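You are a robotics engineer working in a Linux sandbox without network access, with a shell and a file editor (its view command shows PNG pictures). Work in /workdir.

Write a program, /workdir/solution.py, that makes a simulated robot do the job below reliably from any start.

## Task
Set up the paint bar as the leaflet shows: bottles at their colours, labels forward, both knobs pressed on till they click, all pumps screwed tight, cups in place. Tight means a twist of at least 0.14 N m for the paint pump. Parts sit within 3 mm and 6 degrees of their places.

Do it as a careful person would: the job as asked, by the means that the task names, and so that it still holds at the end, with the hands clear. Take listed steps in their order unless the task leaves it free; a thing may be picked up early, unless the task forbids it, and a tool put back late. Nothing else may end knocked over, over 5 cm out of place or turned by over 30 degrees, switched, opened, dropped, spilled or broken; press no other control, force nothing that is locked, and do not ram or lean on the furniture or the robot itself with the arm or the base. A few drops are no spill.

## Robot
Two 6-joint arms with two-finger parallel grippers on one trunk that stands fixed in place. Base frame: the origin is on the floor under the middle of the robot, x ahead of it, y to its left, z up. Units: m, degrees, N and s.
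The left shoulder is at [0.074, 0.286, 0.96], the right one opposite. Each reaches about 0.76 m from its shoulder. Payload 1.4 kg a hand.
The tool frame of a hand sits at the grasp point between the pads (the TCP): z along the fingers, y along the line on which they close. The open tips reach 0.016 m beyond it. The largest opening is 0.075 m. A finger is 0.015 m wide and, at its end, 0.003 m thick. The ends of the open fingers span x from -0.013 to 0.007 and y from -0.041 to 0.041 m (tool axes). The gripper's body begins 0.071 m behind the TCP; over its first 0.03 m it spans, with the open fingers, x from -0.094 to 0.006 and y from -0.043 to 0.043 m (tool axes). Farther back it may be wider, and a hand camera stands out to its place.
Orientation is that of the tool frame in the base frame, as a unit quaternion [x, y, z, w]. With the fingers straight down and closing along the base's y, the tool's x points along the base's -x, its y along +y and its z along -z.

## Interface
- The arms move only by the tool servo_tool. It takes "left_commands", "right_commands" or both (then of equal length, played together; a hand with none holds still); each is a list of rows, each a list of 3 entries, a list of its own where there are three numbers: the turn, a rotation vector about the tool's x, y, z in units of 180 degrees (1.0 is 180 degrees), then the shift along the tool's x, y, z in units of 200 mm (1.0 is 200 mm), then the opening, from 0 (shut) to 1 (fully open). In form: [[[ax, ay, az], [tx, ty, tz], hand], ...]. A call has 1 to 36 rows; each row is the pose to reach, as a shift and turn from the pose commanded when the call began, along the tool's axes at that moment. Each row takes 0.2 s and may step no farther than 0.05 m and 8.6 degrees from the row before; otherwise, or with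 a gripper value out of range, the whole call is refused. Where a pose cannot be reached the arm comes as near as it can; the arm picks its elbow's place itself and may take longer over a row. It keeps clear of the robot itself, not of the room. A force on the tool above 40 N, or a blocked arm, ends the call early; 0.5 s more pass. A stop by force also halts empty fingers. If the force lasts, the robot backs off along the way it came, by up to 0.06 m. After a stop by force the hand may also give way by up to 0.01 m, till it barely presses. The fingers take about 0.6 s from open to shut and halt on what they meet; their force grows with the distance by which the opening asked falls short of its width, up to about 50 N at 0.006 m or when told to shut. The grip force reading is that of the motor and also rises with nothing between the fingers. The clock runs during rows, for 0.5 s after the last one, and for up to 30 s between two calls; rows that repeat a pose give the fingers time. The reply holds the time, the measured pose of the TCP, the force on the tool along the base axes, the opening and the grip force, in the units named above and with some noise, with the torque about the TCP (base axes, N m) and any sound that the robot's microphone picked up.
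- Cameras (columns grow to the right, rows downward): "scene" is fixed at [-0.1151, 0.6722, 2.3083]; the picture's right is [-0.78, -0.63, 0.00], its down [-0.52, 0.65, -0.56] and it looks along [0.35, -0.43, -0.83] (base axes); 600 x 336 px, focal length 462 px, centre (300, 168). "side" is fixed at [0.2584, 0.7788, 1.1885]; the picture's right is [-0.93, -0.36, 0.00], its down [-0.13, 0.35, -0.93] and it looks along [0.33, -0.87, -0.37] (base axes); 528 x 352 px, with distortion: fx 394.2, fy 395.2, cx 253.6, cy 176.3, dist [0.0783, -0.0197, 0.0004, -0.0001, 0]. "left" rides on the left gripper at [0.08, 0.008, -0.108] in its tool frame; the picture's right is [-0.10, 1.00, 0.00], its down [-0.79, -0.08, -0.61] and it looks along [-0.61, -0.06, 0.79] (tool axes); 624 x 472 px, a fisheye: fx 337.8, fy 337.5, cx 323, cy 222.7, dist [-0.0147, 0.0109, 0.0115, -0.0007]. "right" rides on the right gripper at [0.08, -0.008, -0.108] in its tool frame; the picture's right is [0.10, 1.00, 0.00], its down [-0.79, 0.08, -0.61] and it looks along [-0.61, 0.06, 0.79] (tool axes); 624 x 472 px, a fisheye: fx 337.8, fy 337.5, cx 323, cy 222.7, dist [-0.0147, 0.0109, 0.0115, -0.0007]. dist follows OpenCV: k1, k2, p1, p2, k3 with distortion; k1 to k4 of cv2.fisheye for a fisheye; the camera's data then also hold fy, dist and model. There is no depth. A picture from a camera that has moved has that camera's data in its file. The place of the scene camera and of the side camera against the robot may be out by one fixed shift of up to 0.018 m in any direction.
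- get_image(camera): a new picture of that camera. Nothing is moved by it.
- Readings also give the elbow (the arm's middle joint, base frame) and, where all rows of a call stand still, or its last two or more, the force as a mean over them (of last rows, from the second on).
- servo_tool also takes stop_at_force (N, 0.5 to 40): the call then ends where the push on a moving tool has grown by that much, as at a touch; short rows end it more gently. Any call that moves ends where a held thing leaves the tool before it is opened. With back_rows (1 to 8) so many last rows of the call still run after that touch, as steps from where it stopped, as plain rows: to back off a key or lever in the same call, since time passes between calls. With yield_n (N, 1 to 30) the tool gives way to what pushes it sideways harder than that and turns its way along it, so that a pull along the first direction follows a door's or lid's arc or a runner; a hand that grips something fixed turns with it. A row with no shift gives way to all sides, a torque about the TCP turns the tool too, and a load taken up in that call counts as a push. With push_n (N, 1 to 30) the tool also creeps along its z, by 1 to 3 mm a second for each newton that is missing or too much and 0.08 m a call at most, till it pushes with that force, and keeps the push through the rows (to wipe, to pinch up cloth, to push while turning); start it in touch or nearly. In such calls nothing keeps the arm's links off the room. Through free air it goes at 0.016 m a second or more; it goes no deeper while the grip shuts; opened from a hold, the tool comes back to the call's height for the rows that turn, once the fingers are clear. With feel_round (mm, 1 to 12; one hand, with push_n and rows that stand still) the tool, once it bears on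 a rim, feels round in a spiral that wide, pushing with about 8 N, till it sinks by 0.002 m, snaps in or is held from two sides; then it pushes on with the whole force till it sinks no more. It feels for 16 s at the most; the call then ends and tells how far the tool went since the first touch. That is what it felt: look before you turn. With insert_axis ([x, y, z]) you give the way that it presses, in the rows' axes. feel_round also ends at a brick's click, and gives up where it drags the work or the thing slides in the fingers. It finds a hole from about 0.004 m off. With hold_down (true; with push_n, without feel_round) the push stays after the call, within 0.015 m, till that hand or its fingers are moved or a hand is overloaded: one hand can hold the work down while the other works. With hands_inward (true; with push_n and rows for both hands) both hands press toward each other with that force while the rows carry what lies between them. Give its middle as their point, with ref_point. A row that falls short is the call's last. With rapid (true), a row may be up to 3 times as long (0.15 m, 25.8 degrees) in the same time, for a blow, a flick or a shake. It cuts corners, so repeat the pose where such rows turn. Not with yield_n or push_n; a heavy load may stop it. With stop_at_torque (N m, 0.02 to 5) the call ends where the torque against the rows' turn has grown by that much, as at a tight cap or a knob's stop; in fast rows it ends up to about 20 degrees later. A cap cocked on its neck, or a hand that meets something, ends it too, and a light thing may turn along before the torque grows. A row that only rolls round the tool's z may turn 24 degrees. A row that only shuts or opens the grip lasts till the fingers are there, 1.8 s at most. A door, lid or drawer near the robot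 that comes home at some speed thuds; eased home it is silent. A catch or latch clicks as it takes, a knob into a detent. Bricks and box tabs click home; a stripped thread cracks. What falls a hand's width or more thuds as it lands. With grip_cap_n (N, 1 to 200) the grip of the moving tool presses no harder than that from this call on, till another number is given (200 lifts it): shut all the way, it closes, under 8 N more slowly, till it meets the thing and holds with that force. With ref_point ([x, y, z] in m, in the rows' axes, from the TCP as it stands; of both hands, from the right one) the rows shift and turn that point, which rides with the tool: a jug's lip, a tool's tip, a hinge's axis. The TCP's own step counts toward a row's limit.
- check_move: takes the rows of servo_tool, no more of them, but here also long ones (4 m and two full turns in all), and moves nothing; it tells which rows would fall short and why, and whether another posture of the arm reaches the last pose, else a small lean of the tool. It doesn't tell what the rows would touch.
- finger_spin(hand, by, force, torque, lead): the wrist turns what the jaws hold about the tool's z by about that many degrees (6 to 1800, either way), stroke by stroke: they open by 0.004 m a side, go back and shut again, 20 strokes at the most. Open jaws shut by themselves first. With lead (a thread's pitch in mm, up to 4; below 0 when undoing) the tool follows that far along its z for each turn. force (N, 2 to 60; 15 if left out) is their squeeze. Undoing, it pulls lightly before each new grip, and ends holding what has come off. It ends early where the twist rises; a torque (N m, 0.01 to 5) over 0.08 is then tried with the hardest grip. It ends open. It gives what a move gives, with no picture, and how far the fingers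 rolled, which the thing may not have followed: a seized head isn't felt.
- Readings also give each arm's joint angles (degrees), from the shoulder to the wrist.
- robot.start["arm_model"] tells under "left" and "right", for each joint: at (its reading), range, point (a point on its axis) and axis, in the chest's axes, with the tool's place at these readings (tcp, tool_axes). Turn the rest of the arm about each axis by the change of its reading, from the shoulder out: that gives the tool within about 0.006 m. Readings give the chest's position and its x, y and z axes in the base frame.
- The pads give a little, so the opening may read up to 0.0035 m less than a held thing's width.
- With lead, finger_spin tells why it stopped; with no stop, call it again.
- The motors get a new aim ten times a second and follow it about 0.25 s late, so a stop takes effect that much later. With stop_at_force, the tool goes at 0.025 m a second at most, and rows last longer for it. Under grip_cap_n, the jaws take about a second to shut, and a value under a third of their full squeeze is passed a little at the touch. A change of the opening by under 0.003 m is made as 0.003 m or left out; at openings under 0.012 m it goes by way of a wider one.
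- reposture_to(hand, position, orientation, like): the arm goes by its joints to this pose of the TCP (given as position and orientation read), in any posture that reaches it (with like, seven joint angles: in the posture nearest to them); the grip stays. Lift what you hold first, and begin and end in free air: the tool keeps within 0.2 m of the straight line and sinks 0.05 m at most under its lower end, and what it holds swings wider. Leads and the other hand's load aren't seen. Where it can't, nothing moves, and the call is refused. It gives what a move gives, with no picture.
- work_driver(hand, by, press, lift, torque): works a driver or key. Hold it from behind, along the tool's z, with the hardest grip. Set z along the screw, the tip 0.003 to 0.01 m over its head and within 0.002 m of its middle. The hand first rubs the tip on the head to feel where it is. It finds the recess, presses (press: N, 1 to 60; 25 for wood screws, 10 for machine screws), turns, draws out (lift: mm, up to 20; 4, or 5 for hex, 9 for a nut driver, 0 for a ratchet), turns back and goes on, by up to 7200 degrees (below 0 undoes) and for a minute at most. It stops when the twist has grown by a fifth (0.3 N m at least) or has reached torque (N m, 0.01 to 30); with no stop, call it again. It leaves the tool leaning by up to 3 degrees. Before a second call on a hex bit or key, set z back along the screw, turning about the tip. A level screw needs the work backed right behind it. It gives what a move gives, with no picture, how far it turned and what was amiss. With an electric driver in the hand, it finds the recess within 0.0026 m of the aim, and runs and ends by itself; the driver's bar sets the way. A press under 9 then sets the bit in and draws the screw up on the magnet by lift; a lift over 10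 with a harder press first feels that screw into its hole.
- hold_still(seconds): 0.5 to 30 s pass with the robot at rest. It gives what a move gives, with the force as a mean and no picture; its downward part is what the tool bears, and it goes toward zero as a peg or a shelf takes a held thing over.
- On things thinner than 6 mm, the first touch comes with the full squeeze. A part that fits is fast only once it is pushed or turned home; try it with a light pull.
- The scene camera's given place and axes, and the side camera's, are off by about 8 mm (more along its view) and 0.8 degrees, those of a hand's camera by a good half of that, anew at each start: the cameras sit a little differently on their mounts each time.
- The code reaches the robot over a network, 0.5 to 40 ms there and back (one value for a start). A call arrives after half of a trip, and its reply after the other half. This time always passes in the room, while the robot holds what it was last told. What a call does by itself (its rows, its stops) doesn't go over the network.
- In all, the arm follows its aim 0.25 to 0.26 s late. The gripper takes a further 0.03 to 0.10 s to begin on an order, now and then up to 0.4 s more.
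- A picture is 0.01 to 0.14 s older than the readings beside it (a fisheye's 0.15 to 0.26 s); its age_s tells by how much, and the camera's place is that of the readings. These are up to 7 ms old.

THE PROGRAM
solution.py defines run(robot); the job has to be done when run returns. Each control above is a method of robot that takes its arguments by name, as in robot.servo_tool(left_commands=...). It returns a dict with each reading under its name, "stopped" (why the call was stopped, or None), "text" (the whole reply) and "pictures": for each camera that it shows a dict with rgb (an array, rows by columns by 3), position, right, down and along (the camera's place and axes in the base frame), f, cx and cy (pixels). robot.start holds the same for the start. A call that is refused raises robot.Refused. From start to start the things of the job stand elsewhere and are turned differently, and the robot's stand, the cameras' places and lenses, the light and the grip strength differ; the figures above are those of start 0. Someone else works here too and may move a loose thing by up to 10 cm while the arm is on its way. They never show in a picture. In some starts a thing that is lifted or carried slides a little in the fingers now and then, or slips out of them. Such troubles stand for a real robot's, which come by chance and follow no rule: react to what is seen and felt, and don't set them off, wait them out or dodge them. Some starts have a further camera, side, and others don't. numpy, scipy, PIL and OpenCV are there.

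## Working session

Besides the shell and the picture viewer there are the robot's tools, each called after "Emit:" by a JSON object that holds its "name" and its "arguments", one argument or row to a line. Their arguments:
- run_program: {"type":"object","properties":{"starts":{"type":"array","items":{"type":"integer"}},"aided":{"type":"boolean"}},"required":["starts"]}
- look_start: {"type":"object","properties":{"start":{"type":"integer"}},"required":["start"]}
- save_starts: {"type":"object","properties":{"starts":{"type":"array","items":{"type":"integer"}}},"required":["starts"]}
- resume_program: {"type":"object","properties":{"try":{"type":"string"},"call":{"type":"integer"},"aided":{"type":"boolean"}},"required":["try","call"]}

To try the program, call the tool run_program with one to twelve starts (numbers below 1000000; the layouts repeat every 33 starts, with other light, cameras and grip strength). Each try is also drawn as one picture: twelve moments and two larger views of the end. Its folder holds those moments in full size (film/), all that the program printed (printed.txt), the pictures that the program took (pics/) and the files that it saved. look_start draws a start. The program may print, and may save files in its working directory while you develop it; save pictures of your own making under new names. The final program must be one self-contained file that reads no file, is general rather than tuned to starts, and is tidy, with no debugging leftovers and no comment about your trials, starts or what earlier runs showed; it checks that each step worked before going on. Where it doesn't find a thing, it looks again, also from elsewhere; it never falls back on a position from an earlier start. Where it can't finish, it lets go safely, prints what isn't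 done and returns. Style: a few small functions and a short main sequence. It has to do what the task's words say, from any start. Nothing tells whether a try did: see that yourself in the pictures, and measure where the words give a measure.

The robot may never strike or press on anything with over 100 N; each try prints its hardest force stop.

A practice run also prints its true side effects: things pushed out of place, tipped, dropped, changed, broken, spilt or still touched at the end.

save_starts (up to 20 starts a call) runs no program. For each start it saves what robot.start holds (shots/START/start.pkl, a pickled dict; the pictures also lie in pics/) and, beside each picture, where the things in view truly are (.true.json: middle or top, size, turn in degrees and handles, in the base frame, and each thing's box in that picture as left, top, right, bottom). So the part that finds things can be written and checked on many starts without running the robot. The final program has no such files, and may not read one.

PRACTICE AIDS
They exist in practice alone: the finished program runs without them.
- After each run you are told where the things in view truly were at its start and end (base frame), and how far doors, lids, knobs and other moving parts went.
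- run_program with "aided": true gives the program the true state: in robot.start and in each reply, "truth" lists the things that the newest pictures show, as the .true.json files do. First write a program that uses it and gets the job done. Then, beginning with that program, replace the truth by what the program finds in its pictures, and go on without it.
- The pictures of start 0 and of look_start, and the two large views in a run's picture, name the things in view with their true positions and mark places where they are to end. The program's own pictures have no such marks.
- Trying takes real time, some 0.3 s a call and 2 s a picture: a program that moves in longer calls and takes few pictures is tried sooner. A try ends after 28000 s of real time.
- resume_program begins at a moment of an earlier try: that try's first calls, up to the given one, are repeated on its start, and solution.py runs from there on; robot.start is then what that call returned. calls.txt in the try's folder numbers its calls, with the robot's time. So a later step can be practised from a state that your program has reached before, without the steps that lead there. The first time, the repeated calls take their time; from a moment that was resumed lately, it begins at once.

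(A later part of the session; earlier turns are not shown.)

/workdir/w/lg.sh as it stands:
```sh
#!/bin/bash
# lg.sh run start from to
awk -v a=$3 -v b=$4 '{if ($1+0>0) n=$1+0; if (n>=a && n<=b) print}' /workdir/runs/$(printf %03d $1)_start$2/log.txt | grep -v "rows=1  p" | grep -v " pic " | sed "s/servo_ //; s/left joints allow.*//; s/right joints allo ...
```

```bash
cd /workdir; sed -i 's/printf %03d \$1/printf %03d $((10#$1))/' w/lg.sh; W=200 bash w/lg.sh 15 11 288 512 | grep -v "^[0-9]* t=.* rows=\([1-9][0-9]\)" | cut -c1-200
```

```text
# look 288 l bas 0.62/151(0) pla 0.57/133(1)
## 23 plate true [ 0. 31. 121.] yaw -180 tilt 0 z [0.857, 0.86
# plate true [ 0. 31. 121.] yaw -180 tilt 0 z [0.857, 0.865] | mine [ -0.1 31.2 121.7] yaw -180.0 tilt 0.2
# [plate4] call 288 t=377 cpu=34
290 t=383.2 r rows=6 p=[368.4 -75.1 966.8] F=[0.3, 1.3, -0.1] w=62.1 err=[ 2.7 0.3 -0. ] 0.7 trim=[ 0. -0.3 -0.3 0.2 0. -0.2] 
# look 293 r kno 0.67/30(3)
# take knob right cost 2.6 tilt 16 w 18 signs [0.7 0. ]
294 t=389.6 r rows=1 {'grip_cap_n': 200} p=[ 323.5 -228.7 823.5] F=[-0.2, -0.1, -0.3] w=36.0 
# look 297 r kno 0.65/30(1)
298 t=394.7 r rows=3 p=[ 328.1 -236.3 783.1] F=[0.3, 0.7, 0.4] w=36.0 err=[ 0.6 0.1 -0.7] 0.6 trim=[-0.1 0.2 -0.3 0.1 0.1 -0.1] 
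299 t=395.7 r rows=2 p=[ 326.7 -235.4 783.4] F=[-1.0, -0.1, -0.1] w=36.0 err=[-0.5 -0.4 -0.4] 0.2 trim=[-0.1 0.2 -0.3 0.1 0.1 -0.1] 
# look 301 r kno 0.66/30(0)
302 t=397.8 r rows=3 p=[ 321.5 -234.8 763.9] F=[-0.9, -0.6, 0.1] w=36.0 err=[ 0.2 -0.3 -0.6] 0.1 trim=[-0.1 0.2 -0.2 0.1 0.1 -0.1] 
303 t=398.7 r rows=1 {'grip_cap_n': 200} p=[ 321.8 -234.7 763.5] F=[0.7, -1.1, 1.9] w=16.8 
304 t=399.9 r rows=3 p=[ 321.5 -234.3 771. ] F=[0.1, -0.4, -1.2] w=16.8 err=[-0.4 0.4 -2.5] 0.7 trim=[-0.1 -0.6 -0.1 0. 0.2 -0.1] 
# look 306 r kno 0.63/17(1)
# width 16.8 knob true [252. -96. 22.] yaw 169 tilt 90 z [0.749, 0.774] | mine [252.4 -94.9 22.1] yaw -12.3 tilt 90.0
307 t=403.2 r rows=8 p=[ 462.3 -186.3 876. ] F=[-0.1, -0.7, -0.9] w=16.8 err=[ 1.1 -1.2 4. ] 0.4 trim=[ 0.1 -0.4 -0. -0.3 0.1 -0.1] 
309 t=409.1 r rows=9 p=[424.8 163.1 932.4] F=[-0.2, 0.0, -0.1] w=16.8 err=[-1.8 2. 0.1] 0.5 trim=[ 0.1 0.3 -0.1 -0.2 0.2 0.1] 
310 t=409.8 l rows=1 {'grip_cap_n': 200} p=[ 267.3 474.4 1031.6] F=[0.5, 0.1, -0.3] w=75.0 
312 t=415.2 r rows=2 p=[425.5 163.5 928. ] F=[-0.1, -0.9, 0.1] w=16.8 err=[-1.3 0.6 -1.3] 0.1 trim=[ 0.1 0.3 -0.1 -0.1 0.2 0.1] 
313 t=416.1 r rows=2 p=[427.2 162.9 929.5] F=[-0.2, -0.4, -0.6] w=16.8 err=[-0.1 0.4 0.2] 0.1 trim=[ 0.1 0.3 -0.1 -0.1 0.1 0.1] 
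# look 315 r bas 0.43/27!(2) kno 0.66/17(0)
# look 317 l bas 0.54/127(2) kno 0.80/20(3)
318 t=418.9 r rows=2 p=[428.9 162.2 928.2] F=[-0.6, 0.4, 0.7] w=16.8 err=[ 0.1 1.3 -0.3] 0.1 trim=[ 0.1 0.3 0.2 -0.3 0.1 0. ] 
319 t=419.9 r rows=2 p=[429.5 158.8 925.2] F=[0.7, 0.0, -0.7] w=16.8 err=[-0. -1.5 -3.3] 0.4 trim=[ 0.1 0.2 0.1 -0.3 0.2 0. ] 
320 t=420.8 r rows=2 p=[429. 159.3 927. ] F=[-0.7, 0.1, -0.1] w=16.8 err=[-0.5 -1. -1.4] 0.4 trim=[ 0.1 0.2 0. -0.3 0.1 0. ] 
321 t=421.8 r rows=2 p=[428.2 162. 928.9] F=[-0.2, 0.2, 0.0] w=16.8 err=[0.2 0.4 0.5] 0.2 trim=[ 0.1 0.2 0. -0.3 0.1 0.1] 
# peck [0. 0.] sunk 6.5
323 t=426.3 r rows=6 p=[426.9 162.6 899.2] F=[1.2, 1.4, 1.9] w=16.8 err=[-0. -0.1 -1.1] 0.1 trim=[ 0.1 0.2 0. -0.3 0.1 0.1] P[-0. -0. -1.]
# look 325 l bas 0.57/77(0) kno 0.65/15(3)
# down knob true [-142. 31. 142.] yaw -101 tilt 0 z [0.867, 0.897] | mine [-142.8 30.7 139.6] yaw 100.1 tilt 0.3
326 t=428.2 r rows=1 {'grip_cap_n': 200} p=[426.5 162.5 898.8] F=[-0.5, -0.4, 0.3] w=35.7 
327 t=429.7 r rows=5 p=[387.4 157.1 907.6] F=[1.0, 1.7, -1.2] w=35.7 err=[-1. 0.9 -2.3] 0.3 trim=[ 0. -0.3 0.1 0.1 0. 0.3] 
# look 329 l bas 0.52/104(0) kno 0.84/21(1)
## 23 knob true [-142. 31. 142.] yaw -102 tilt 0 z [0.867, 0.
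# knob true [-142. 31. 142.] yaw -102 tilt 0 z [0.867, 0.897] | mine [-142.6 31.3 139.9] yaw 100.1 tilt 0.7
# [knob5in] call 329 t=430 cpu=36
330 t=431.9 r rows=3 p=[388.6 154.4 949.9] F=[0.1, 1.1, 0.0] w=35.7 err=[ 0.7 -2. 2.3] 0.3 trim=[ 0.1 -0.1 -0.4 0.3 0. 0.3] 
332 t=439.4 l rows=1 {'grip_cap_n': 200} p=[ 417.9 249.6 1044.4] F=[-0.3, -0.5, -0.8] w=34.5 
333 t=441.7 l rows=9 p=[436.1 160.4 933. ] F=[0.2, 0.3, -0.6] w=34.5 err=[-0.6 -0.2 -2.4] 0.3 trim=[0.1 0.1 0. 0. 0.2 0.1] 
# look 335 l kno 0.78/30(1)
336 t=443.8 l rows=3 p=[439.8 158.4 916. ] F=[0.3, 0.5, 0.2] w=34.5 err=[-0.3 0.9 -1.2] 0.3 trim=[ 0. 0. 0. -0. 0.2 -0.1] 
# look 338 l kno 0.78/30(0)
339 t=445.8 l rows=3 p=[442.8 154.2 897. ] F=[-1.3, 0.3, 0.2] w=34.5 err=[-1.6 0.1 -1.3] 0.3 trim=[ 0.1 0. -0. -0. 0.3 -0.1] 
340 t=446.7 l rows=2 p=[444.8 154.2 898. ] F=[-1.2, 0.9, 0.3] w=34.5 err=[ 0.4 0.1 -0.3] 0.2 trim=[ 0. 0. -0. -0.1 0.3 -0.2] 
341 t=447.7 l rows=1 {'grip_cap_n': 200} p=[445.6 153.7 898.8] F=[-2.0, 0.1, -0.5] w=17.1 
342 t=449.0 l rows=4 p=[445.2 153.7 897.6] F=[-0.2, 0.5, 3.0] w=17.1 err=[-0.4 -0. -1.2] 0.4 trim=[ 0. 0. -0. -0.1 0.3 -0.2] P[-0. -0. -4.]
# press 4 sunk 1.2 None [-0.2 0.5 3. ] [('stopped', None), ('t', 449.0)]
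343 t=450.4 l rows=4 p=[444.8 153.6 897.1] F=[1.6, 0.7, 8.9] w=17.1 err=[-0.4 -0.1 -0.6] 0.3 trim=[ 0. 0. -0. -0.1 0.3 -0.2] P[-0. -0. -8.]
# press 8 sunk 1.7 None [1.6 0.7 8.9] [('stopped', None), ('t', 450.4)]
344 t=451.8 l rows=4 p=[444.1 153.9 896.2] F=[-0.6, 0.1, 13.0] w=17.1 err=[-0.7 0.3 -1. ] 0.3 trim=[ 0. 0. -0. -0.1 0.3 -0.2] P[ -0. -0. -12.]
# press 12 sunk 2.7 None [-0.6 0.1 13. ] [('stopped', None), ('t', 451.8)]
345 t=453.3 l rows=5 p=[443.3 153.8 894.8] F=[0.0, 0.5, 15.4] w=17.1 err=[-0.8 -0.1 -1.3] 0.6 trim=[ 0. 0. -0. -0.1 0.3 -0.2] P[ -0. -0. -16.]
# press 16 sunk 3.9 None [ 0. 0.5 15.4] [('stopped', None), ('t', 453.3)]
346 t=454.6 l rows=4 p=[442.2 154. 894.2] F=[1.3, 0.3, 19.0] w=17.1 err=[-1.1 0.2 -0.7] 0.1 trim=[ 0. 0. -0. -0.1 0.3 -0.2] P[ -0. -0. -20.]
# press 20 sunk 4.6 None [ 1.3 0.3 19. ] [('stopped', None), ('t', 454.6)]
347 t=456.2 l rows=5 p=[439.7 154.6 890.7] F=[0.9, 0.0, 24.8] w=17.1 heard: snap err=[-2.5 0.6 -3.5] 0.5 trim=[ 0. 0. -0. -0.1 0.3 -0.2] P[ -0. -0. -25.]
# press 25 sunk 8.0 None [ 0.9 0. 24.8] [('stopped', None), ('t', 456.2), ('heard', 'snap')]
348 t=457.8 l rows=5 p=[438.5 155.8 885.9] F=[1.4, -1.6, 27.9] w=17.1 err=[-1.2 1.2 -4.9] 0.2 trim=[ 0. 0. -0. -0.1 0.3 -0.2] P[ -0. -0. -30.]
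# press 30 sunk 12.9 None [ 1.4 -1.6 27.9] [('stopped', None), ('t', 457.8)]
349 t=459.3 l rows=5 p=[438.1 155.7 884.7] F=[1.3, -0.9, 34.4] w=17.1 err=[-0.4 -0.1 -1.3] 0.5 trim=[ 0. 0. -0. -0.1 0.3 -0.2] P[ -0. -0. -35.]
# press 35 sunk 14.2 None [ 1.3 -0.9 34.4] [('stopped', None), ('t', 459.3)]
351 t=462.8 l rows=1 {'grip_cap_n': 200} p=[443.5 154.3 896.2] F=[-0.4, -0.9, -0.4] w=33.9 
352 t=464.4 l rows=5 p=[432.8 165.7 933.4] F=[0.9, -0.5, -0.2] w=33.9 err=[-0.2 2.6 -0.4] 0.2 trim=[-0. 0. -0.2 -0.1 0.3 -0.3] 
# look 354 l kno 0.83/26(4)
# after knob true [-143. 31. 141.] yaw -105 tilt 0 z [0.866, 0.896] | mine [-143.5 31.4 138.9] yaw 100.1 tilt 4.5
# [knob5] call 354 t=465 cpu=37
357 t=473.0 r rows=4 p=[ 487.9 -268.3 818.1] F=[-0.7, -0.9, -0.6] w=35.7 err=[1.4 0.4 2.4] 0.4 trim=[ 0.1 0.3 0.1 -0.2 0.2 0.1] 
# look 359 r kno 0.58/30!(3)
# look 362 r kno 0.68/29(3)
# take knob right cost 3.2 tilt 0 w 18 signs [0.7 0.1]
363 t=479.7 r rows=1 {'grip_cap_n': 200} p=[ 496.3 -257.6 806. ] F=[-1.0, -0.1, 0.9] w=35.7 
365 t=484.6 r rows=4 p=[ 469.7 -291. 809.2] F=[-1.0, -0.1, 0.1] w=35.7 err=[1.3 0.5 1.4] 0.5 trim=[-0.1 0.4 -0.5 0.3 0.3 -0. ] 
# look 367 r kno 0.81/18(1)
368 t=486.7 r rows=3 p=[ 469.7 -291.2 787.2] F=[0.4, 0.5, -0.5] w=35.7 err=[1.6 0.2 0.1] 0.5 trim=[-0.1 0.5 -0.5 0.4 0.3 -0. ] 
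369 t=487.6 r rows=2 p=[ 465.7 -293.1 784.9] F=[-1.0, -0.4, 0.3] w=35.7 err=[-2.4 -0.4 -2.2] 0.7 trim=[-0.1 0.4 -0.4 0.3 0.3 -0. ] 
# look 371 r kno 0.79/11(1)
372 t=489.7 r rows=3 p=[ 470.6 -292. 768. ] F=[0.2, 0.0, 0.8] w=35.7 err=[ 2.6 -0.7 0.9] 0.5 trim=[-0.1 0.4 -0.1 0.4 0.3 -0.1] 
373 t=490.6 r rows=2 p=[ 466.6 -291.9 766. ] F=[0.0, 0.6, -0.6] w=35.7 err=[-1.4 0.1 -1.1] 0.4 trim=[-0.1 0.4 -0.1 0.3 0.3 -0. ] 
374 t=491.6 r rows=1 {'grip_cap_n': 200} p=[ 466.1 -291.6 765.9] F=[-0.6, -0.6, 0.7] w=16.8 
375 t=492.7 r rows=3 p=[ 465.1 -291.6 772.2] F=[0.3, 1.2, -0.4] w=16.8 err=[-1. 0. -3.7] 0.7 trim=[-0.1 -0.4 -0. 0.3 0.3 -0. ] 
# look 377 r 
# width 16.8 knob true [-143. 31. 141.] yaw -105 tilt 0 z [0.866, 0.896] | mine [303.2 57.6 21.4] yaw -105.2 tilt 89.9
# look 381 r kno 0.70/13(1)
382 t=504.4 r rows=3 p=[ 408.7 -480.6 767.1] F=[1.1, 0.0, -0.1] w=16.8 err=[-0.9 -0.3 0.9] 0.1 trim=[-0.1 0.1 0.2 0. 0.3 -0.1] 
383 t=505.6 r rows=3 p=[ 408.3 -479.6 761.6] F=[-0.5, -0.5, 2.4] w=16.8 err=[-1.2 0.8 0.4] 0.2 trim=[-0.1 0.1 0.2 0. 0.3 -0.1] P[-0. -0. -0.5]
384 t=506.5 r rows=1 {'grip_cap_n': 200} p=[ 406.4 -478.5 758.3] F=[-0.5, 0.7, 0.0] w=35.7 
385 t=508.1 r rows=5 p=[ 405. -476.9 796. ] F=[0.1, -0.6, -0.3] w=35.7 err=[-1.4 1.8 -2.3] 0.4 trim=[-0.1 0. -0.3 0.4 0.3 -0.1] 
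386 t=510.1 r rows=7 p=[ 437.9 -502. 808.5] F=[1.2, -0.4, -0.6] w=35.7 err=[-0.3 -0.8 -1.3] 0.2 trim=[-0.1 -0.3 -0.1 0.2 0.2 0.1] 
# look 388 r kno 0.73/30(0)
# take knob right cost 2.5 tilt 45 w 18 signs [ 0.7 -0.1]
389 t=512.0 r rows=1 {'grip_cap_n': 200} p=[ 437.8 -502.1 808.4] F=[0.5, -0.6, -1.2] w=35.7 
390 t=513.4 r rows=4 p=[ 436.1 -501.8 875. ] F=[0.6, -0.2, -0.3] w=35.7 err=[-2.1 -0.8 -0.7] 0.5 trim=[-0. -0.2 -0.3 0.3 0.2 -0.1] 
391 t=515.3 r rows=6 p=[ 369.9 -480.4 794. ] F=[0.0, -1.0, -0.5] w=35.7 err=[-0.5 -0.1 -1.4] 0.2 trim=[-0.1 -0.4 -0.3 0.4 0. -0.1] 
# look 393 r kno 0.89/30(2)
394 t=517.5 r rows=3 p=[ 386.5 -480.1 782.5] F=[-0.3, 0.2, 0.4] w=35.7 err=[0.7 0.2 0.4] 0.4 trim=[-0.1 -0.4 -0.5 0.4 0.1 -0.1] 
# look 396 r kno 0.81/30(0)
397 t=519.6 r rows=3 p=[ 403.1 -480.4 770.2] F=[-0.3, 0.9, -0.4] w=35.7 err=[ 2.7 -1.6 3. ] 0.5 trim=[-0. -0.2 -0.4 0.3 0.3 -0.2] 
398 t=520.6 r rows=2 p=[ 401.8 -480.1 767.9] F=[0.7, -0.6, 0.8] w=35.7 err=[ 1.4 -1.4 0.7] 0.4 trim=[-0. -0.2 -0.1 0.3 0.2 -0.1] 
399 t=521.5 r rows=1 {'grip_cap_n': 200} p=[ 401.8 -480.1 767.7] F=[0.3, 0.2, 1.6] w=16.8 
400 t=522.7 r rows=3 p=[ 401. -479.2 775.6] F=[0.0, -0.1, -1.2] w=16.8 err=[-0.9 0.8 -2.1] 0.8 trim=[-0. -0.6 0. 0.1 0.2 -0.2] 
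# look 402 r kno 0.69/11(1)
# width 16.8 knob true [-143. 31. 141.] yaw -105 tilt 0 z [0.866, 0.896] | mine [490.2 0.2 16.7] yaw -98.6 tilt 86.5
403 t=525.8 r rows=6 p=[ 402.5 -477.2 907.3] F=[-0.4, 0.0, -0.6] w=16.8 err=[1. 0.5 1.2] 0.1 trim=[-0.1 -0.5 0.1 0.1 0.2 -0.2] 
405 t=531.7 r rows=3 p=[ 447.2 -136.8 935.8] F=[0.0, 0.3, -0.3] w=16.8 err=[1.3 1.5 3.1] 0.6 trim=[ 0.1 0. 0.3 -0.2 0.2 -0.3] 
406 t=532.8 l rows=1 {'grip_cap_n': 200} p=[ 268.3 475.8 1034.2] F=[0.1, 1.0, -0.3] w=75.0 
408 t=539.5 r rows=2 p=[ 443.5 -137.2 925. ] F=[-1.6, -0.1, 0.5] w=16.8 err=[-1.5 1.5 -1.4] 0.3 trim=[ 0.1 0.2 0.1 -0.1 0.2 -0.3] 
409 t=540.5 r rows=2 p=[ 443.7 -138.8 924.8] F=[-1.3, 0.7, 0.9] w=16.8 err=[-1.3 -0.1 -1.6] 0.5 trim=[ 0.1 0.1 0.2 -0.2 0.2 -0.2] 
# look 411 r bas 0.53/136(4) kno 0.65/12(3)
# look 413 l bas 0.48/33!(1) kno 0.85/28(2)
414 t=543.5 r rows=3 p=[ 442.2 -143.3 924.7] F=[-0.4, 0.3, 0.5] w=16.5 err=[-0.4 0.6 0.7] 0.4 trim=[ 0. 0.1 0.2 -0.2 0.3 -0.2] 
# look 416 r bas 0.55/178(1) kno 0.66/13(5)
# look 418 l bas 0.48/33!(1) kno 0.82/29(1)
419 t=546.3 r rows=2 p=[ 444.9 -144. 923.5] F=[0.6, 1.5, -1.0] w=16.5 err=[ 2. -0.3 -1.9] 0.2 trim=[ 0. -0.3 0.2 -0.2 0.3 -0.2] 
# look 421 r bas 0.55/172(1) kno 0.68/12(3)
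# look 423 l bas 0.50/32(1) kno 0.84/28(0)
424 t=549.0 r rows=2 p=[ 443.7 -144.1 922.5] F=[-1.6, -0.4, 0.1] w=16.5 err=[ 0.4 -0.9 0.5] 0.4 trim=[ 0.1 -0.3 0.3 -0.3 0.2 -0.1] 
425 t=551.0 r rows=7 p=[ 443.7 -143.3 918.1] F=[0.3, -0.8, 1.8] w=16.5 err=[0.3 0.4 6.1] 1.0 trim=[ 0.1 -0.3 0.3 -0.3 0.2 -0.1] P[-0. -0. -0.5]
# peck [0. 0.] sunk 0.8
426 t=552.1 r rows=3 p=[ 442.1 -143.2 923. ] F=[0.3, -0.2, -0.8] w=16.5 err=[-1.5 0.6 -0.1] 0.8 trim=[ 0.1 -0.6 0.3 -0.4 0.3 0. ] 
427 t=553.1 r rows=2 p=[ 444.5 -144.6 921.5] F=[-0.6, -0.6, 0.3] w=16.5 err=[ 0.5 -0.1 -0.6] 0.5 trim=[ 0.1 -0.5 -0.1 -0.2 0.3 -0.1] 
428 t=554.0 r rows=2 p=[ 444.2 -145.9 924.8] F=[-0.4, -0.2, -0.5] w=16.5 err=[-0. -1. 2.7] 0.6 trim=[ 0.1 -0.3 -0. -0.4 0.2 0.1] 
429 t=555.0 r rows=2 p=[ 445. -145.3 923.1] F=[0.0, 0.0, 0.4] w=16.5 err=[ 0.7 -0.1 1. ] 0.5 trim=[ 0.1 -0.1 0.2 -0.4 -0.1 0.2] 
430 t=556.0 r rows=2 p=[ 444.4 -144.8 921.9] F=[-0.6, -0.9, 0.2] w=16.5 err=[ 0.3 -0.3 -0.2] 0.3 trim=[ 0.1 0. 0.2 -0.3 -0.3 0.1] 
431 t=557.7 r rows=6 p=[ 443.9 -143.5 917.9] F=[-0.2, -1.5, 2.5] w=16.5 err=[0. 0.6 5.7] 1.0 trim=[ 0.1 0. 0.2 -0.3 -0.3 0.1] P[-0. -0. -0.5]
# peck [1.4 0.7] sunk 1.2
432 t=558.9 r rows=3 p=[ 442.7 -143.8 923.8] F=[0.3, 0.5, -1.6] w=16.5 err=[-1.3 0.4 0.6] 0.7 trim=[ 0.1 0.1 -0.1 -0.4 0.2 0.1] 
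433 t=559.8 r rows=2 p=[ 443.5 -141.1 921.1] F=[1.1, -2.1, 0.5] w=16.5 err=[ 0.9 0.2 -1.2] 0.2 trim=[ 0.1 -0.1 0. -0.3 0.2 0.1] 
434 t=560.8 r rows=2 p=[ 441.7 -140.8 921.5] F=[1.0, -1.1, 0.0] w=16.5 err=[-0.7 -0.2 -0.8] 0.3 trim=[ 0.1 -0.3 0.1 -0.4 0.2 0.2] 
435 t=561.7 r rows=2 p=[ 442. -140.6 921.5] F=[-0.2, -0.5, -0.3] w=16.5 err=[-0.4 -0. -0.8] 0.3 trim=[ 0.1 -0.5 0.2 -0.4 0.2 0.2] 
436 t=563.9 r rows=8 p=[ 443.1 -140.2 918.2] F=[-1.0, -1.5, 3.2] w=16.5 err=[0.8 0.4 5.9] 0.9 trim=[ 0.1 -0.5 0.2 -0.4 0.2 0.2] P[-0. -0. -0.5]
# peck [-1.4 -0.7] sunk 1.1
437 t=565.0 r rows=3 p=[ 442.4 -140. 924.4] F=[0.2, -0.3, -1.1] w=16.5 err=[-0.3 1.2 1. ] 0.4 trim=[ 0.1 -0.6 0.2 -0.4 0.3 0.2] 
438 t=566.0 r rows=2 p=[ 445.7 -142. 922.5] F=[0.5, -0.1, 1.1] w=16.5 err=[ 1.3 -0.7 0.1] 0.7 trim=[ 0.1 -0.5 0.3 -0.4 0.2 0.2] 
439 t=566.9 r rows=2 p=[ 444.2 -142.6 922.6] F=[-0.2, 0.2, -0.3] w=16.5 err=[-0.7 -0.2 0.2] 0.5 trim=[ 0.1 -0.3 0.2 -0.4 0.1 0.2] 
440 t=567.9 r rows=2 p=[ 444.9 -143.1 922.9] F=[-0.8, 0.9, -0.4] w=16.5 err=[-0.3 0. 0.5] 0.4 trim=[ 0. -0.1 0.2 -0.4 -0.2 0.2] 
441 t=569.8 r rows=7 p=[ 445.8 -144.1 908.7] F=[-0.1, -0.1, 0.3] w=16.5 err=[ 0.6 -0.9 -3.7] 0.4 trim=[ 0. -0.1 0.2 -0.4 -0.2 0.2] P[-0. -0. -0.5]
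# peck [-0.7 1.4] sunk 10.9
442 t=571.6 r rows=6 p=[ 445.6 -143.9 899.2] F=[-0.7, 0.6, 3.2] w=16.5 err=[ 1.8 -0.1 4.7] 0.6 trim=[ 0. -0.1 0.2 -0.4 -0.2 0.2] P[-0. -0. -1.]
# look 444 l bas 0.55/26(0) kno 0.88/27(2)
# down knob true [-143. 31. 141.] yaw -105 tilt 0 z [0.866, 0.896] | mine [143.7 32.4 145. ] yaw -170.1 tilt 0.7
445 t=573.4 r rows=1 {'grip_cap_n': 200} p=[ 444.6 -143.6 893.1] F=[-0.5, 0.2, 0.4] w=35.7 
446 t=574.8 r rows=4 p=[ 451.5 -173.9 917.5] F=[-0.7, -0.1, -0.1] w=35.7 err=[0.9 0.7 0.3] 0.4 trim=[-0. -0.1 0.2 -0.1 0. 0.2] 
# look 448 l bas 0.54/26(0) kno 0.94/30(4)
## 46 knob true [-143. 31. 141.] yaw -105 tilt 0 z [0.866, 0.
# knob true [-143. 31. 141.] yaw -105 tilt 0 z [0.866, 0.896] | mine [141.6 31.1 143. ] yaw -170.1 tilt 2.6
# [knob6in] call 448 t=576 cpu=42
450 t=581.8 r rows=1 {'grip_cap_n': 200} p=[ 451.8 -174.2 917.5] F=[-0.9, -0.2, -0.5] w=35.7 
451 t=583.2 r rows=4 p=[ 453.4 -174.8 995.1] F=[0.6, -0.2, 0.2] w=35.7 err=[ 1.2 -0.7 -2.3] 0.3 trim=[-0. -0.6 0.3 -0.2 0. 0.2] 
# look 454 r kno 0.84/30(5)
455 t=591.0 r rows=3 p=[ 437.9 -128.3 921.3] F=[-0.7, 0.3, 0.1] w=35.7 err=[ 1.3 -0.2 3.8] 0.8 trim=[ 0.1 0.1 0.3 -0.3 -0.1 -0. ] 
456 t=591.9 r rows=2 p=[ 437.7 -129.2 918.2] F=[0.4, 0.3, -0.6] w=35.7 err=[0.3 0.6 0.7] 0.4 trim=[ 0.1 0.3 0.2 -0. -0.1 0. ] 
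# look 458 r kno 0.82/24(2)
459 t=593.9 r rows=3 p=[ 440.3 -126.6 895.7] F=[0.5, 0.3, 1.0] w=35.7 err=[ 0.1 -0.5 -1.7] 0.5 trim=[ 0. 0.2 0.4 -0.3 -0.2 0.1] 
460 t=594.9 r rows=1 {'grip_cap_n': 200} p=[ 440.3 -127.2 894.1] F=[0.1, 0.4, 0.2] w=17.1 
461 t=596.2 r rows=4 p=[ 440.2 -127.3 892.8] F=[-1.2, 0.2, 6.1] w=17.1 err=[-0.1 -0.1 -1.3] 0.3 trim=[ 0. 0.2 0.4 -0.3 -0.2 0.1] P[-0. -0. -4.]
# press 4 sunk 1.3 None [-1.2 0.2 6.1] [('stopped', None), ('t', 596.2)]
462 t=597.6 r rows=4 p=[ 439.9 -127.3 892.2] F=[0.6, 0.9, 11.1] w=17.1 err=[-0.3 -0. -0.6] 0.2 trim=[ 0. 0.2 0.4 -0.3 -0.2 0.1] P[-0. -0. -8.]
# press 8 sunk 1.9 None [ 0.6 0.9 11.1] [('stopped', None), ('t', 597.6)]
463 t=598.9 r rows=4 p=[ 439.1 -127.3 890.8] F=[-0.3, -0.3, 12.2] w=17.1 err=[-0.8 -0. -1.4] 0.3 trim=[ 0. 0.2 0.4 -0.3 -0.2 0.1] P[ -0. -0. -12.]
# press 12 sunk 3.2 None [-0.3 -0.3 12.2] [('stopped', None), ('t', 598.9)]
464 t=600.3 r rows=4 p=[ 438.9 -127.5 890.3] F=[0.4, 1.6, 16.2] w=17.1 err=[-0.2 -0.2 -0.6] 0.3 trim=[ 0. 0.2 0.4 -0.3 -0.2 0.1] P[ -0. -0. -16.]
# press 16 sunk 3.8 None [ 0.4 1.6 16.2] [('stopped', None), ('t', 600.3)]
465 t=601.6 r rows=4 p=[ 437.7 -127.7 888.3] F=[2.0, -0.1, 20.7] w=17.1 heard: snap err=[-1.2 -0.2 -2. ] 0.7 trim=[ 0. 0.2 0.4 -0.3 -0.2 0.1] P[ -0. -0. -20.]
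# press 20 sunk 5.7 None [ 2. -0.1 20.7] [('stopped', None), ('t', 601.6), ('heard', 'snap')]
466 t=603.0 r rows=4 p=[ 436. -129.3 886. ] F=[2.2, 1.9, 25.4] w=17.1 err=[-1.7 -1.6 -2.4] 0.6 trim=[ 0. 0.2 0.4 -0.3 -0.2 0.1] P[ -0. -0. -25.]
# press 25 sunk 8.0 None [ 2.2 1.9 25.4] [('stopped', None), ('t', 603.0)]
467 t=604.5 r rows=5 p=[ 434.4 -129.8 881. ] F=[3.0, 1.3, 27.9] w=17.1 err=[-1.6 -0.5 -5.1] 0.2 trim=[ 0. 0.2 0.4 -0.3 -0.2 0.1] P[ -0. -0. -30.]
# press 30 sunk 13.0 None [ 3. 1.3 27.9] [('stopped', None), ('t', 604.5)]
468 t=606.1 r rows=5 p=[ 433.8 -129.3 879.6] F=[2.3, 0.7, 36.0] w=17.1 err=[-0.6 0.5 -1.4] 0.4 trim=[ 0. 0.2 0.4 -0.3 -0.2 0.1] P[ -0. -0. -35.]
# press 35 sunk 14.5 None [ 2.3 0.7 36. ] [('stopped', None), ('t', 606.1)]
470 t=609.6 r rows=1 {'grip_cap_n': 200} p=[ 437.3 -127.4 889.2] F=[0.6, 0.0, -0.3] w=34.2 
471 t=611.1 r rows=5 p=[ 429.2 -138.3 923. ] F=[-0.2, -1.0, -0.5] w=34.2 err=[-1. -0.4 -4.1] 0.6 trim=[ 0. -0.2 0.2 -0.2 -0.2 0.1] 
# look 473 r kno 0.86/30(3)
# after knob true [-142. 31. 141.] yaw -105 tilt 0 z [0.866, 0.896] | mine [142. 32.1 139.2] yaw -170.3 tilt 4.8
# [knob6] call 473 t=612 cpu=43
475 t=617.5 r rows=6 p=[ 517. -427.4 891.3] F=[0.1, 1.3, -0.3] w=34.2 err=[-0.5 -1.4 4.5] 0.6 trim=[-0.1 0.6 -0.2 -0.2 -0.2 0.1] 
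# look 477 r pum 0.39/111(1)
# take pump right cost 2.0 tilt 40 w 33 signs [ 2.9 1.4 0.8 -1.2]
478 t=619.6 r rows=1 {'grip_cap_n': 200} p=[ 516.9 -427.3 891.1] F=[0.1, -0.8, 1.3] w=50.1 
479 t=621.3 r rows=5 p=[ 479.5 -415.2 964.5] F=[0.8, -0.4, -0.4] w=50.1 err=[ 0.5 0.8 -6.3] 1.2 trim=[-0.2 -0.6 0.1 -0.2 -0.1 0.1] 
481 t=626.4 r rows=4 p=[ 480.7 -334.5 909.3] F=[-0.5, -0.1, -0.8] w=50.1 err=[0.8 0.6 5. ] 0.7 trim=[ 0.1 0.2 0.2 -0.2 0.2 0.1] 
# look 483 r pum 0.49/112(1)
484 t=628.6 r rows=3 p=[ 488.2 -344.8 887.6] F=[0.0, 0.1, -0.2] w=50.1 err=[-0.7 0.6 -1.9] 0.3 trim=[-0.1 0.1 0.1 -0.2 0.1 0.1] 
485 t=629.6 r rows=2 p=[ 488.6 -347.7 888.9] F=[-0.6, 0.8, -1.2] w=50.1 err=[-0.2 -0.6 -0.7] 0.4 trim=[-0.1 -0. 0.2 -0.2 -0.1 0.1] 
# look 487 r pum 0.49/114(2)
488 t=631.8 r rows=3 p=[ 497.4 -358.6 874.9] F=[-1.1, 1.4, -0.1] w=50.1 err=[ 0.5 -0.9 -0. ] 0.1 trim=[-0.1 -0. 0.2 -0.2 -0.1 0.1] 
489 t=633.3 r rows=1 {'grip_cap_n': 30} p=[ 498. -358.4 874.8] F=[0.0, 0.1, 0.4] w=31.5 
# look 492 r pum 0.41/112(1)
# width 31.5 pump true [382. 88. 204.] yaw 86 tilt 0 z [0.872, 1.015] | mine [381.6 88.6 205.6] yaw -9.3 tilt 0.6
494 t=641.9 l rows=1 {'grip_cap_n': 200} p=[ 267.5 473.7 1029.7] F=[-0.4, -0.6, -0.3] w=75.0 
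496 t=647.5 r rows=2 p=[ 436.3 115.3 1021.2] F=[0.2, -0.5, 0.3] w=31.5 err=[1.4 0.6 0.4] 0.3 trim=[ 0.1 0.2 0.5 -0.5 0.1 0. ] 
# look 498 r pum 0.42/112(0)
# look 500 l pum 0.42/84(1)
501 t=650.4 r rows=2 p=[ 432.6 115.6 1005.1] F=[1.4, 0.9, 0.7] w=31.5 err=[ -1.6 0.6 -12.7] 1.6 trim=[ 0.1 -0.6 0.3 -0.4 0.2 0. ] 
502 t=651.3 r rows=2 p=[ 433.7 114.4 1019.9] F=[0.2, -0.1, -0.7] w=31.5 err=[-0.5 -0.6 2.2] 0.3 trim=[ 0.1 -0.5 -0. -0.4 0.2 0. ] 
503 t=652.3 r rows=2 p=[ 433.6 115.2 1020.1] F=[-0.8, 0.3, -1.0] w=31.5 err=[-0.7 0.2 2.4] 0.3 trim=[ 0.1 -0.2 -0. -0.4 0.1 0. ] 
504 t=653.2 r rows=2 p=[ 434.1 114.6 1020.2] F=[-0.4, -1.0, -0.5] w=31.5 err=[-0.2 -0.4 2.5] 0.3 trim=[ 0.1 0.1 -0.1 -0.4 -0.1 0. ] 
505 t=654.8 r rows=5 p=[ 434.2 113.3 1000.5] F=[1.1, 1.0, 0.1] w=31.5 err=[-0.6 -1.2 -7.2] 0.9 trim=[ 0.1 0.1 -0.1 -0.4 -0.1 0. ] P[-0. -0. -0.5]
# peck [0. 0.] sunk 14.2
# look 508 l 
# down pump true [-98. 36. 109.] yaw -175 tilt 0 z [0.777, 0.92] | mine [-97.3 36. 107.8] yaw 89.8 tilt 0.4
509 t=662.5 r rows=1 {'grip_cap_n': 200} p=[432.8 111.8 901. ] F=[0.3, -0.2, -0.3] w=50.4 
510 t=664.1 r rows=5 p=[416.9 93.7 929.5] F=[0.7, 1.0, 0.1] w=50.4 err=[-0. 1.2 -2.7] 0.1 trim=[ 0.1 -0.2 -0.2 0.1 -0. -0. ] 
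# look 512 l 
## 20 pump true [-98. 36. 108.] yaw -175 tilt 0 z [0.777, 0.92]
# pump true [-98. 36. 108.] yaw -175 tilt 0 z [0.777, 0.92] | mine [-97.3 36. 107.8] yaw 89.8 tilt 0.4
# [pump7in] call 512 t=665 cpu=45
```

```bash
cd /workdir; W=200 bash w/lg.sh 15 11 512 665 | grep "^#\|heard" | grep -v "look" | cut -c1-200; cat src/20_shapes.py | sed -n 1,200p
```

```text
## 20 pump true [-98. 36. 108.] yaw -175 tilt 0 z [0.777, 0.92]
# pump true [-98. 36. 108.] yaw -175 tilt 0 z [0.777, 0.92] | mine [-97.3 36. 107.8] yaw 89.8 tilt 0.4
# [pump7in] call 512 t=665 cpu=45
# stroke left 18 w 32.1 15.7 pump true [-99. 36. 109.] yaw -175 tilt 0 z [0.777, 0.92] | mine [-99.4 36. 108.4] yaw 89.8 tilt 0.4
# turned 30.0 z -0.6 twist -0.03 F [-4.8 3.2 -3.6] ft [0.06, 0.08, 0.04]
# turned 60.0 z -0.8 twist 0.01 F [-5.3 3.1 -3.9] ft [-0.03, -0.02, 0.01]
# turned 90.0 z -0.9 twist -0.09 F [ 4. -2.4 -0.5] ft [0.07, 0.0, 0.03]
# turned 120.0 z -1.1 twist -0.03 F [ 0.7 0.1 -1.7] ft [0.03, 0.08, 0.06]
# turned 150.0 z -1.2 twist -0.00 F [ 0.1 0.4 -1.9] ft [-0.04, -0.08, 0.03]
# turned 170.0 z -1.9 twist 0.05 F [ 0.5 -0.3 -1.4] ft [-0.09, -0.01, 0.01]
# spout 0 0.17215686274509806
# stroke left 21 w 31.8 15.4 pump true [-97. 26. 107.] yaw 16 tilt 0 z [0.776, 0.919] | mine [-98.8 25.4 106.1] yaw -80.3 tilt 0.1
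# turned 200.0 z -0.7 twist 0.17 F [ 8.6 -3.8 1.2] ft [0.06, 0.02, 0.09]
# turned 230.0 z -0.8 twist 0.09 F [ 5.9 -2.6 0. ] ft [0.0, -0.01, 0.07]
# turned 260.0 z -1.1 twist 0.04 F [ 2. -0.8 -1.3] ft [0.02, 0.03, 0.03]
# turned 290.0 z -0.9 twist -0.01 F [ 5.7 -2.5 -0.2] ft [-0.07, 0.05, 0.01]
# turned 320.0 z -1.4 twist -0.14 F [ 7.9 -4.1 0.9] ft [0.03, 0.08, 0.05]
# turned 350.0 z -1.4 twist -0.15 F [ 6.2 -3.5 0. ] ft [0.02, 0.03, 0.04]
# turned 370.0 z -1.9 twist -0.07 F [ 4. -2.1 -0.5] ft [-0.09, 0.0, 0.08]
# spout 0 0.15647058823529414
# stroke left 17 w 32.1 16.2 pump true [-98. 36. 105.] yaw 176 tilt 0 z [0.774, 0.917] | mine [-98.6 36.4 104.4] yaw 79.5 tilt 0.2
# turned 400.0 z -0.6 twist -0.01 F [-6.1 3.2 -3.9] ft [-0.04, 0.02, 0.09]
# turned 430.0 z -0.6 twist 0.08 F [-6.1 3.5 -4.2] ft [-0.05, -0.03, 0.04]
# turned 460.0 z -0.8 twist 0.19 F [-6.6 4.4 -4.3] ft [-0.08, 0.03, 0.03]
# turned 490.0 z -0.9 twist 0.20 F [-5.5 3.7 -4. ] ft [0.0, -0.08, 0.04]
# turned 520.0 z -1.3 twist 0.18 F [-5.2 3.6 -3.8] ft [-0.01, -0.1, 0.06]
# turned 530.0 z -1.6 twist 0.16 F [-4.1 2.1 -3.3] ft [-0.05, -0.07, 0.01]
# spout 180 0.0
# stroke left 19 w 32.1 15.4 pump true [-97. 26. 104.] yaw 17 tilt 0 z [0.773, 0.916] | mine [-101.5 36.2 103.2] yaw 99.8 tilt 0.2
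# turned 560.0 z -0.5 twist -0.14 F [-10.7 5.5 -5.4] ft [0.0, -0.04, 0.05]
# turned 590.0 z -0.7 twist -0.00 F [-3.5 2.2 -3.1] ft [-0.01, 0.01, 0.04]
# turned 620.0 z -0.5 twist 0.11 F [-5.2 3.4 -3.9] ft [-0.06, -0.03, 0.05]
# turned 650.0 z -0.6 twist 0.07 F [-2.4 2. -2.8] ft [0.05, 0.06, 0.02]
# turned 680.0 z -1.0 twist 0.17 F [-5. 3.3 -3.6] ft [-0.03, -0.06, 0.05]
# turned 710.0 z -1.3 twist 0.19 F [-1.3 1.5 -2.4] ft [0.01, 0.09, 0.15]
# spout 240 0.0031372549019607955
# stroke left 22 w 34.5 12.2 pump true [-100. 39. 103.] yaw -159 tilt 2 z [0.771, 0.915] | mine [-103.4 42.8 102.6] yaw 160.3 tilt 0.2
# turned 740.0 z -3.2 twist 0.02 F [ 6.1 -2.8 0.3] ft [0.08, 0.0, 0.12]
# turned 770.0 z -3.6 twist 0.25 F [ 8.4 -4. -0.7] ft [0.13, 0.06, 0.22]
# turned 800.0 z -4.7 twist 0.27 F [ 2.3 -1.2 -3.4] ft [0.05, -0.03, 0.26]
# spout 30 0.2835294117647059
# screwed 800.0
# after pump true [-99. 37. 102.] yaw -175 tilt 0 z [0.771, 0.914] | mine [-101.3 35.6 102.2] yaw 102.0 tilt 0.9
# [pump7] call 630 t=851 cpu=49
# take rail left cost 2.7 tilt 45 w 32 signs [0.]
# width 30.6 rail true [-217. 48. 41.] yaw 90 tilt 0 z [0.772, 0.79] | mine [-218.8 46.9 41.3] yaw -90.0 tilt 0.3
# hook 0 sunk 7.3 [-1.5 -1.1 -2.3]
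# down rail true [ -1. -27. 30.] yaw 179 tilt 2 z [0.758, 0.781] | mine [ -1.8 -27.5 28.6] yaw -0.1 tilt 1.4
## 21 rail true [ -1. -28. 29.] yaw -180 tilt 1 z [0.758, 0.78]
# rail true [ -1. -28. 29.] yaw -180 tilt 1 z [0.758, 0.78] | mine [ -1.5 -27.8 28.5] yaw 0.0 tilt 1.5
# [rail11] call 665 t=895 cpu=50
# take cup left cost 1.4 tilt 8 w 2 signs [0.]
# ---------------------------------------------------------------- shapes of the things

class Prism:
    """An upright prism over a rounded rectangle, sized in millimetres. With no height it is a
    mark on a face: a patch of paint or, with no paint, the rim of a hollow."""

    def __init__(self, paint, length, width, z0, z1, x=0.0, y=0.0, corner=0.0, flare=0.0, crisp=False):
        self.paint, self.crisp = paint, crisp
        self.middle, self.half = np.array([x, y]) / 1e3, np.array([length, width]) / 2e3
        self.z0, self.z1, self.corner, self.flare = z0 / 1e3, z1 / 1e3, corner / 1e3, flare / 2e3
        self.round = self.corner >= self.half.min()
        self.rim, self.normals = self.outline()

    def support(self, normals):
        return self.middle + np.sign(normals) * (self.half - self.corner) + self.corner * normals

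    def outline(self):
        if self.round:
            angles = np.linspace(0, 2 * np.pi, int(12 + 900 * self.corner), endpoint=False)
            normals = np.stack([np.cos(angles), np.sin(angles)], 1)
            return self.middle + self.corner * normals, normals
        points, normals = [], []
        for normal in np.array([[1.0, 0], [0, 1], [-1, 0], [0, -1]]):
            along = normal[::-1] * (self.half - self.corner)
            count = int(1 + 25 * np.sqrt(2 * norm(along)))
            points += [self.middle + normal * self.half + s * along for s in (np.arange(count) + 0.5) * 2 / count - 1]
            normals += [normal] * count
        return np.array(points), np.array(normals)

    def ring(self, z, grow=0.0):
        spread = grow + self.flare * (z - self.z0) / max(self.z1 - self.z0, 1e-9)
        return np.c_[self.rim + spread * self.normals, np.full(len(self.rim), z)]

    def limbs(self, eye):
        """The two upright outlines as seen from the eye: points, tangents, outward normals."""
        slope = self.flare / (self.z1 - self.z0)
        shares = (np.arange(count := int(2 + 130 * (self.z1 - self.z0))) + 0.5) / count
        for turn in (1, -1):
            foot = self.middle
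            for _ in range(3):
                sight = eye[:2] - foot
                tilt = np.clip(slope * (eye[2] - self.z0) / max(norm(sight), 1e-6), -1, 1)
                normal = rot(2, turn * np.arccos(tilt))[:2, :2] @ unit(sight)
                foot = self.support(normal)
            up = np.r_[self.flare * normal, self.z1 - self.z0]
            if abs(tilt) < 0.9:
                yield np.r_[foot, self.z0] + np.outer(shares, up), unit(up), np.r_[normal, 0]

    def edges(self, eye):
        """What the eye sees of it: (points, tangents, outward directions, paint inside or None)."""
        out = np.c_[self.normals, 0 * self.normals[:, 0]]
        along = np.cross(UP, out)
        if self.z0 == self.z1:
            if eye[2] > self.z1:
                yield self.ring(self.z1), along, out if self.paint else -out, self.paint
            return
        for z, way in ((self.z1, UP), (self.z0, -UP)):
            points = self.ring(z)
            wall = ((eye - points) * (out - UP * self.flare / (self.z1 - self.z0))).sum(1) > 0
            if (eye - points[0]) @ way <= 0:
                yield points[wall], along[wall], way, self.paint
                continue
            yield points[~wall], along[~wall], out[~wall], self.paint
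            if self.crisp and z == self.z1:
                wall &= (unit(eye - points) * out).sum(1) * (self.z1 - self.z0) > 0.007 * norm(eye - points, axis=1)
                yield points[wall], along[wall], out[wall], None
        for limb in self.limbs(eye):
            yield *limb, self.paint

    def distance(self, points):
        flare = self.flare * np.clip((points[..., 2] - self.z0) / (self.z1 - self.z0), 0, 1)
        d = abs(points[..., :2] - self.middle) - (self.half - self.corner)
        side = norm(np.maximum(d, 0), axis=-1) + np.minimum(d.max(-1), 0) - self.corner - flare
        end = np.maximum(self.z0 - points[..., 2], points[..., 2] - self.z1)
        return np.hypot(np.maximum(side, 0), np.maximum(end, 0)) + np.minimum(np.maximum(side, end), 0)

    def hides(self, eye, points):
        """Which of the points lie behind it, seen from the eye."""
        ray = points - eye + 1e-9
        half = self.half - 0.0005 - (0 if self.round else 0.3 * self.corner)
        low, high = np.r_[self.middle - half, self.z0 + 0.0005], np.r_[self.middle + half, self.z1 - 0.0005]
        a, b = (low - eye) / ray, (high - eye) / ray
        enter, leave = np.minimum(a, b).max(1), np.maximum(a, b).min(1)
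        if self.round:
            square = (ray[:, :2] ** 2).sum(1)
            nearest = ray[:, :2] @ (self.middle - eye[:2]) / square
            miss = norm(eye[:2] + nearest[:, None] * ray[:, :2] - self.middle, axis=1)
            chord = np.sqrt(np.maximum(half[0] ** 2 - miss ** 2, 0) / square)
            enter, leave = np.maximum(enter, nearest - chord), np.minimum(leave, nearest + chord)
        return np.maximum(enter, 0) < np.minimum(leave, 1)


def rod(paint, width, z0, z1, x=0.0, y=0.0, flare=0.0):
    return Prism(paint, width, width, z0, z1, x, y, width / 2, flare)


class Shape:
    """Solids and marks make the outline that is sought in pictures; bulges only take up room."""

    def __init__(self, solids, marks=(), bulges=()):
        self.solids, self.marks, self.bulk = solids, marks, (*solids, *bulges)
        self.skin = corners = np.concatenate([s.ring(z)[::2] for s in self.bulk for z in np.linspace(s.z0, s.z1, int(2 + 25 * (s.z1 - s.z0)))])
        self.centre = (corners.min(0) + corners.max(0)) / 2
        self.half = (corners.max(0) - corners.min(0)) / 2

    def edges(self, eye):
        parts = [e for prism in (*self.solids, *self.marks) for e in prism.edges(eye)]
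        points, tangents, outwards = (np.concatenate([np.broadcast_to(e[k], e[0].shape) for e in parts]) for k in range(3))
        paints = np.concatenate([np.full(len(e[0]), PAINT.get(e[3], -1)) for e in parts])
        return points, tangents, outwards, paints

    def distance(self, points):
        return np.min([s.distance(points) for s in self.bulk], 0)

    def hides(self, eye, points):
        return np.any([s.hides(eye, points) for s in self.solids], 0)


class Fingers:
    """The outline of the two fingers as the hand's own camera sees it."""

    LINES = (((5.2, 3.5, 14), (5.2, 6.35, -2), (0, 1, 0), 8), ((5.2, 6.7, -8), (5.3, 19.05, -38), (0, 1, 0), 8),
             ((-4.8, 0, 13), (-11.8, 0, 6), (0, -1, 0), 8), ((-19.7, 0.3, -2), (-40.5, 1.7, -25), (0, -1, 0), 8),
             ((5.2, 0.7, 15.7), (5.2, 2, 15.7), (0.5, 0, 1), 2))

    def __init__(self, width):
        self.width, self.centre, self.half = width, np.zeros(3), np.zeros(3)

    def edges(self, eye):
        rows = [np.array([(a + share * np.subtract(b, a)) / 1e3 + (0, self.width / 2, 0), unit(np.subtract(b, a)), out]) * (1, way, 1)
                for a, b, out, count in self.LINES for share in np.linspace(0.12, 0.88, count) for way in (1, -1)]
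        return *np.swapaxes(rows, 0, 1), np.full(len(rows), PAINT["black"])

    def hides(self, eye, points):
        return np.zeros(len(points), bool)


COLOURS = ("white", "yellow", "red", "blue")
STATIONS = (-99, -33, 33, 99)
POSTS = (-143, 143)
BACK_ROW, FRONT_ROW = 31, -27.5

BASE = Shape(
    [Prism("wood", 312, 134, 2, 24, crisp=True)]
    + [rod("steel", width, z0, z1, x, BACK_ROW) for x in POSTS for width, z0, z1 in ((11.6, 24, 117.5), (7.7, 117.5, 151))],
    [Prism(None, 49.4, 49.4, 24, 24, x, BACK_ROW) for x in STATIONS]
    + [Prism(None, 262, 48.6, 24, 24, 0, FRONT_ROW)]
    + [Prism(colour, 40, 10.4, 24, 24, x, -59) for colour, x in zip(COLOURS, STATIONS)])
BOTTLES = {colour: Shape([Prism(colour, 47.2, 47.2, 0, 106, corner=3), rod(colour, 22, 106, 136)], [rod(None, 18, 136, 136)])
           for colour in COLOURS}
PLATE = Shape([Prism("wood", 306, 42, 0, 8, crisp=True)],
              [rod(None, 28, 8, 8, x) for x in STATIONS] + [rod(None, 8.4, 8, 8, x) for x in POSTS])
RAIL = Shape([Prism("slate", 260, 46, 0, 16, crisp=True)], [rod(None, 34, 16, 16, x) for x in STATIONS])
CUP = Shape([rod("cup", 30, 0, 31.5, flare=8.6)])
KNOB = Shape([rod("teal", 18.4, -14.5, 14.5)])
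PUMP = Shape([rod("white", 6, -107.5, -40), rod("white", 12, -33, -9), rod("black", 33, -9, 9),
              rod("black", 9, 9, 24.5), rod("black", 21, 24.5, 35.3)], bulges=[Prism("black", 20, 9, 26, 35, 17.5)])
RACK = Shape([Prism("wood", 292, 40, 97.5, 105, crisp=True)] + [Prism("wood", 8, 40, 0, 97.5, x) for x in (-142, 142)],
             [rod(None, 15.4, 105, 105, x) for x in (-109, -36.3, 36.3, 109)])
TRAY = Shape([Prism("tray", 330, 250, 0, 6, crisp=True), Prism("wood", 8, 250, 6, 16, 163)])
LEAFLET = Shape([Prism("white", 300, 424, -2, 0, 150, crisp=True)])
```

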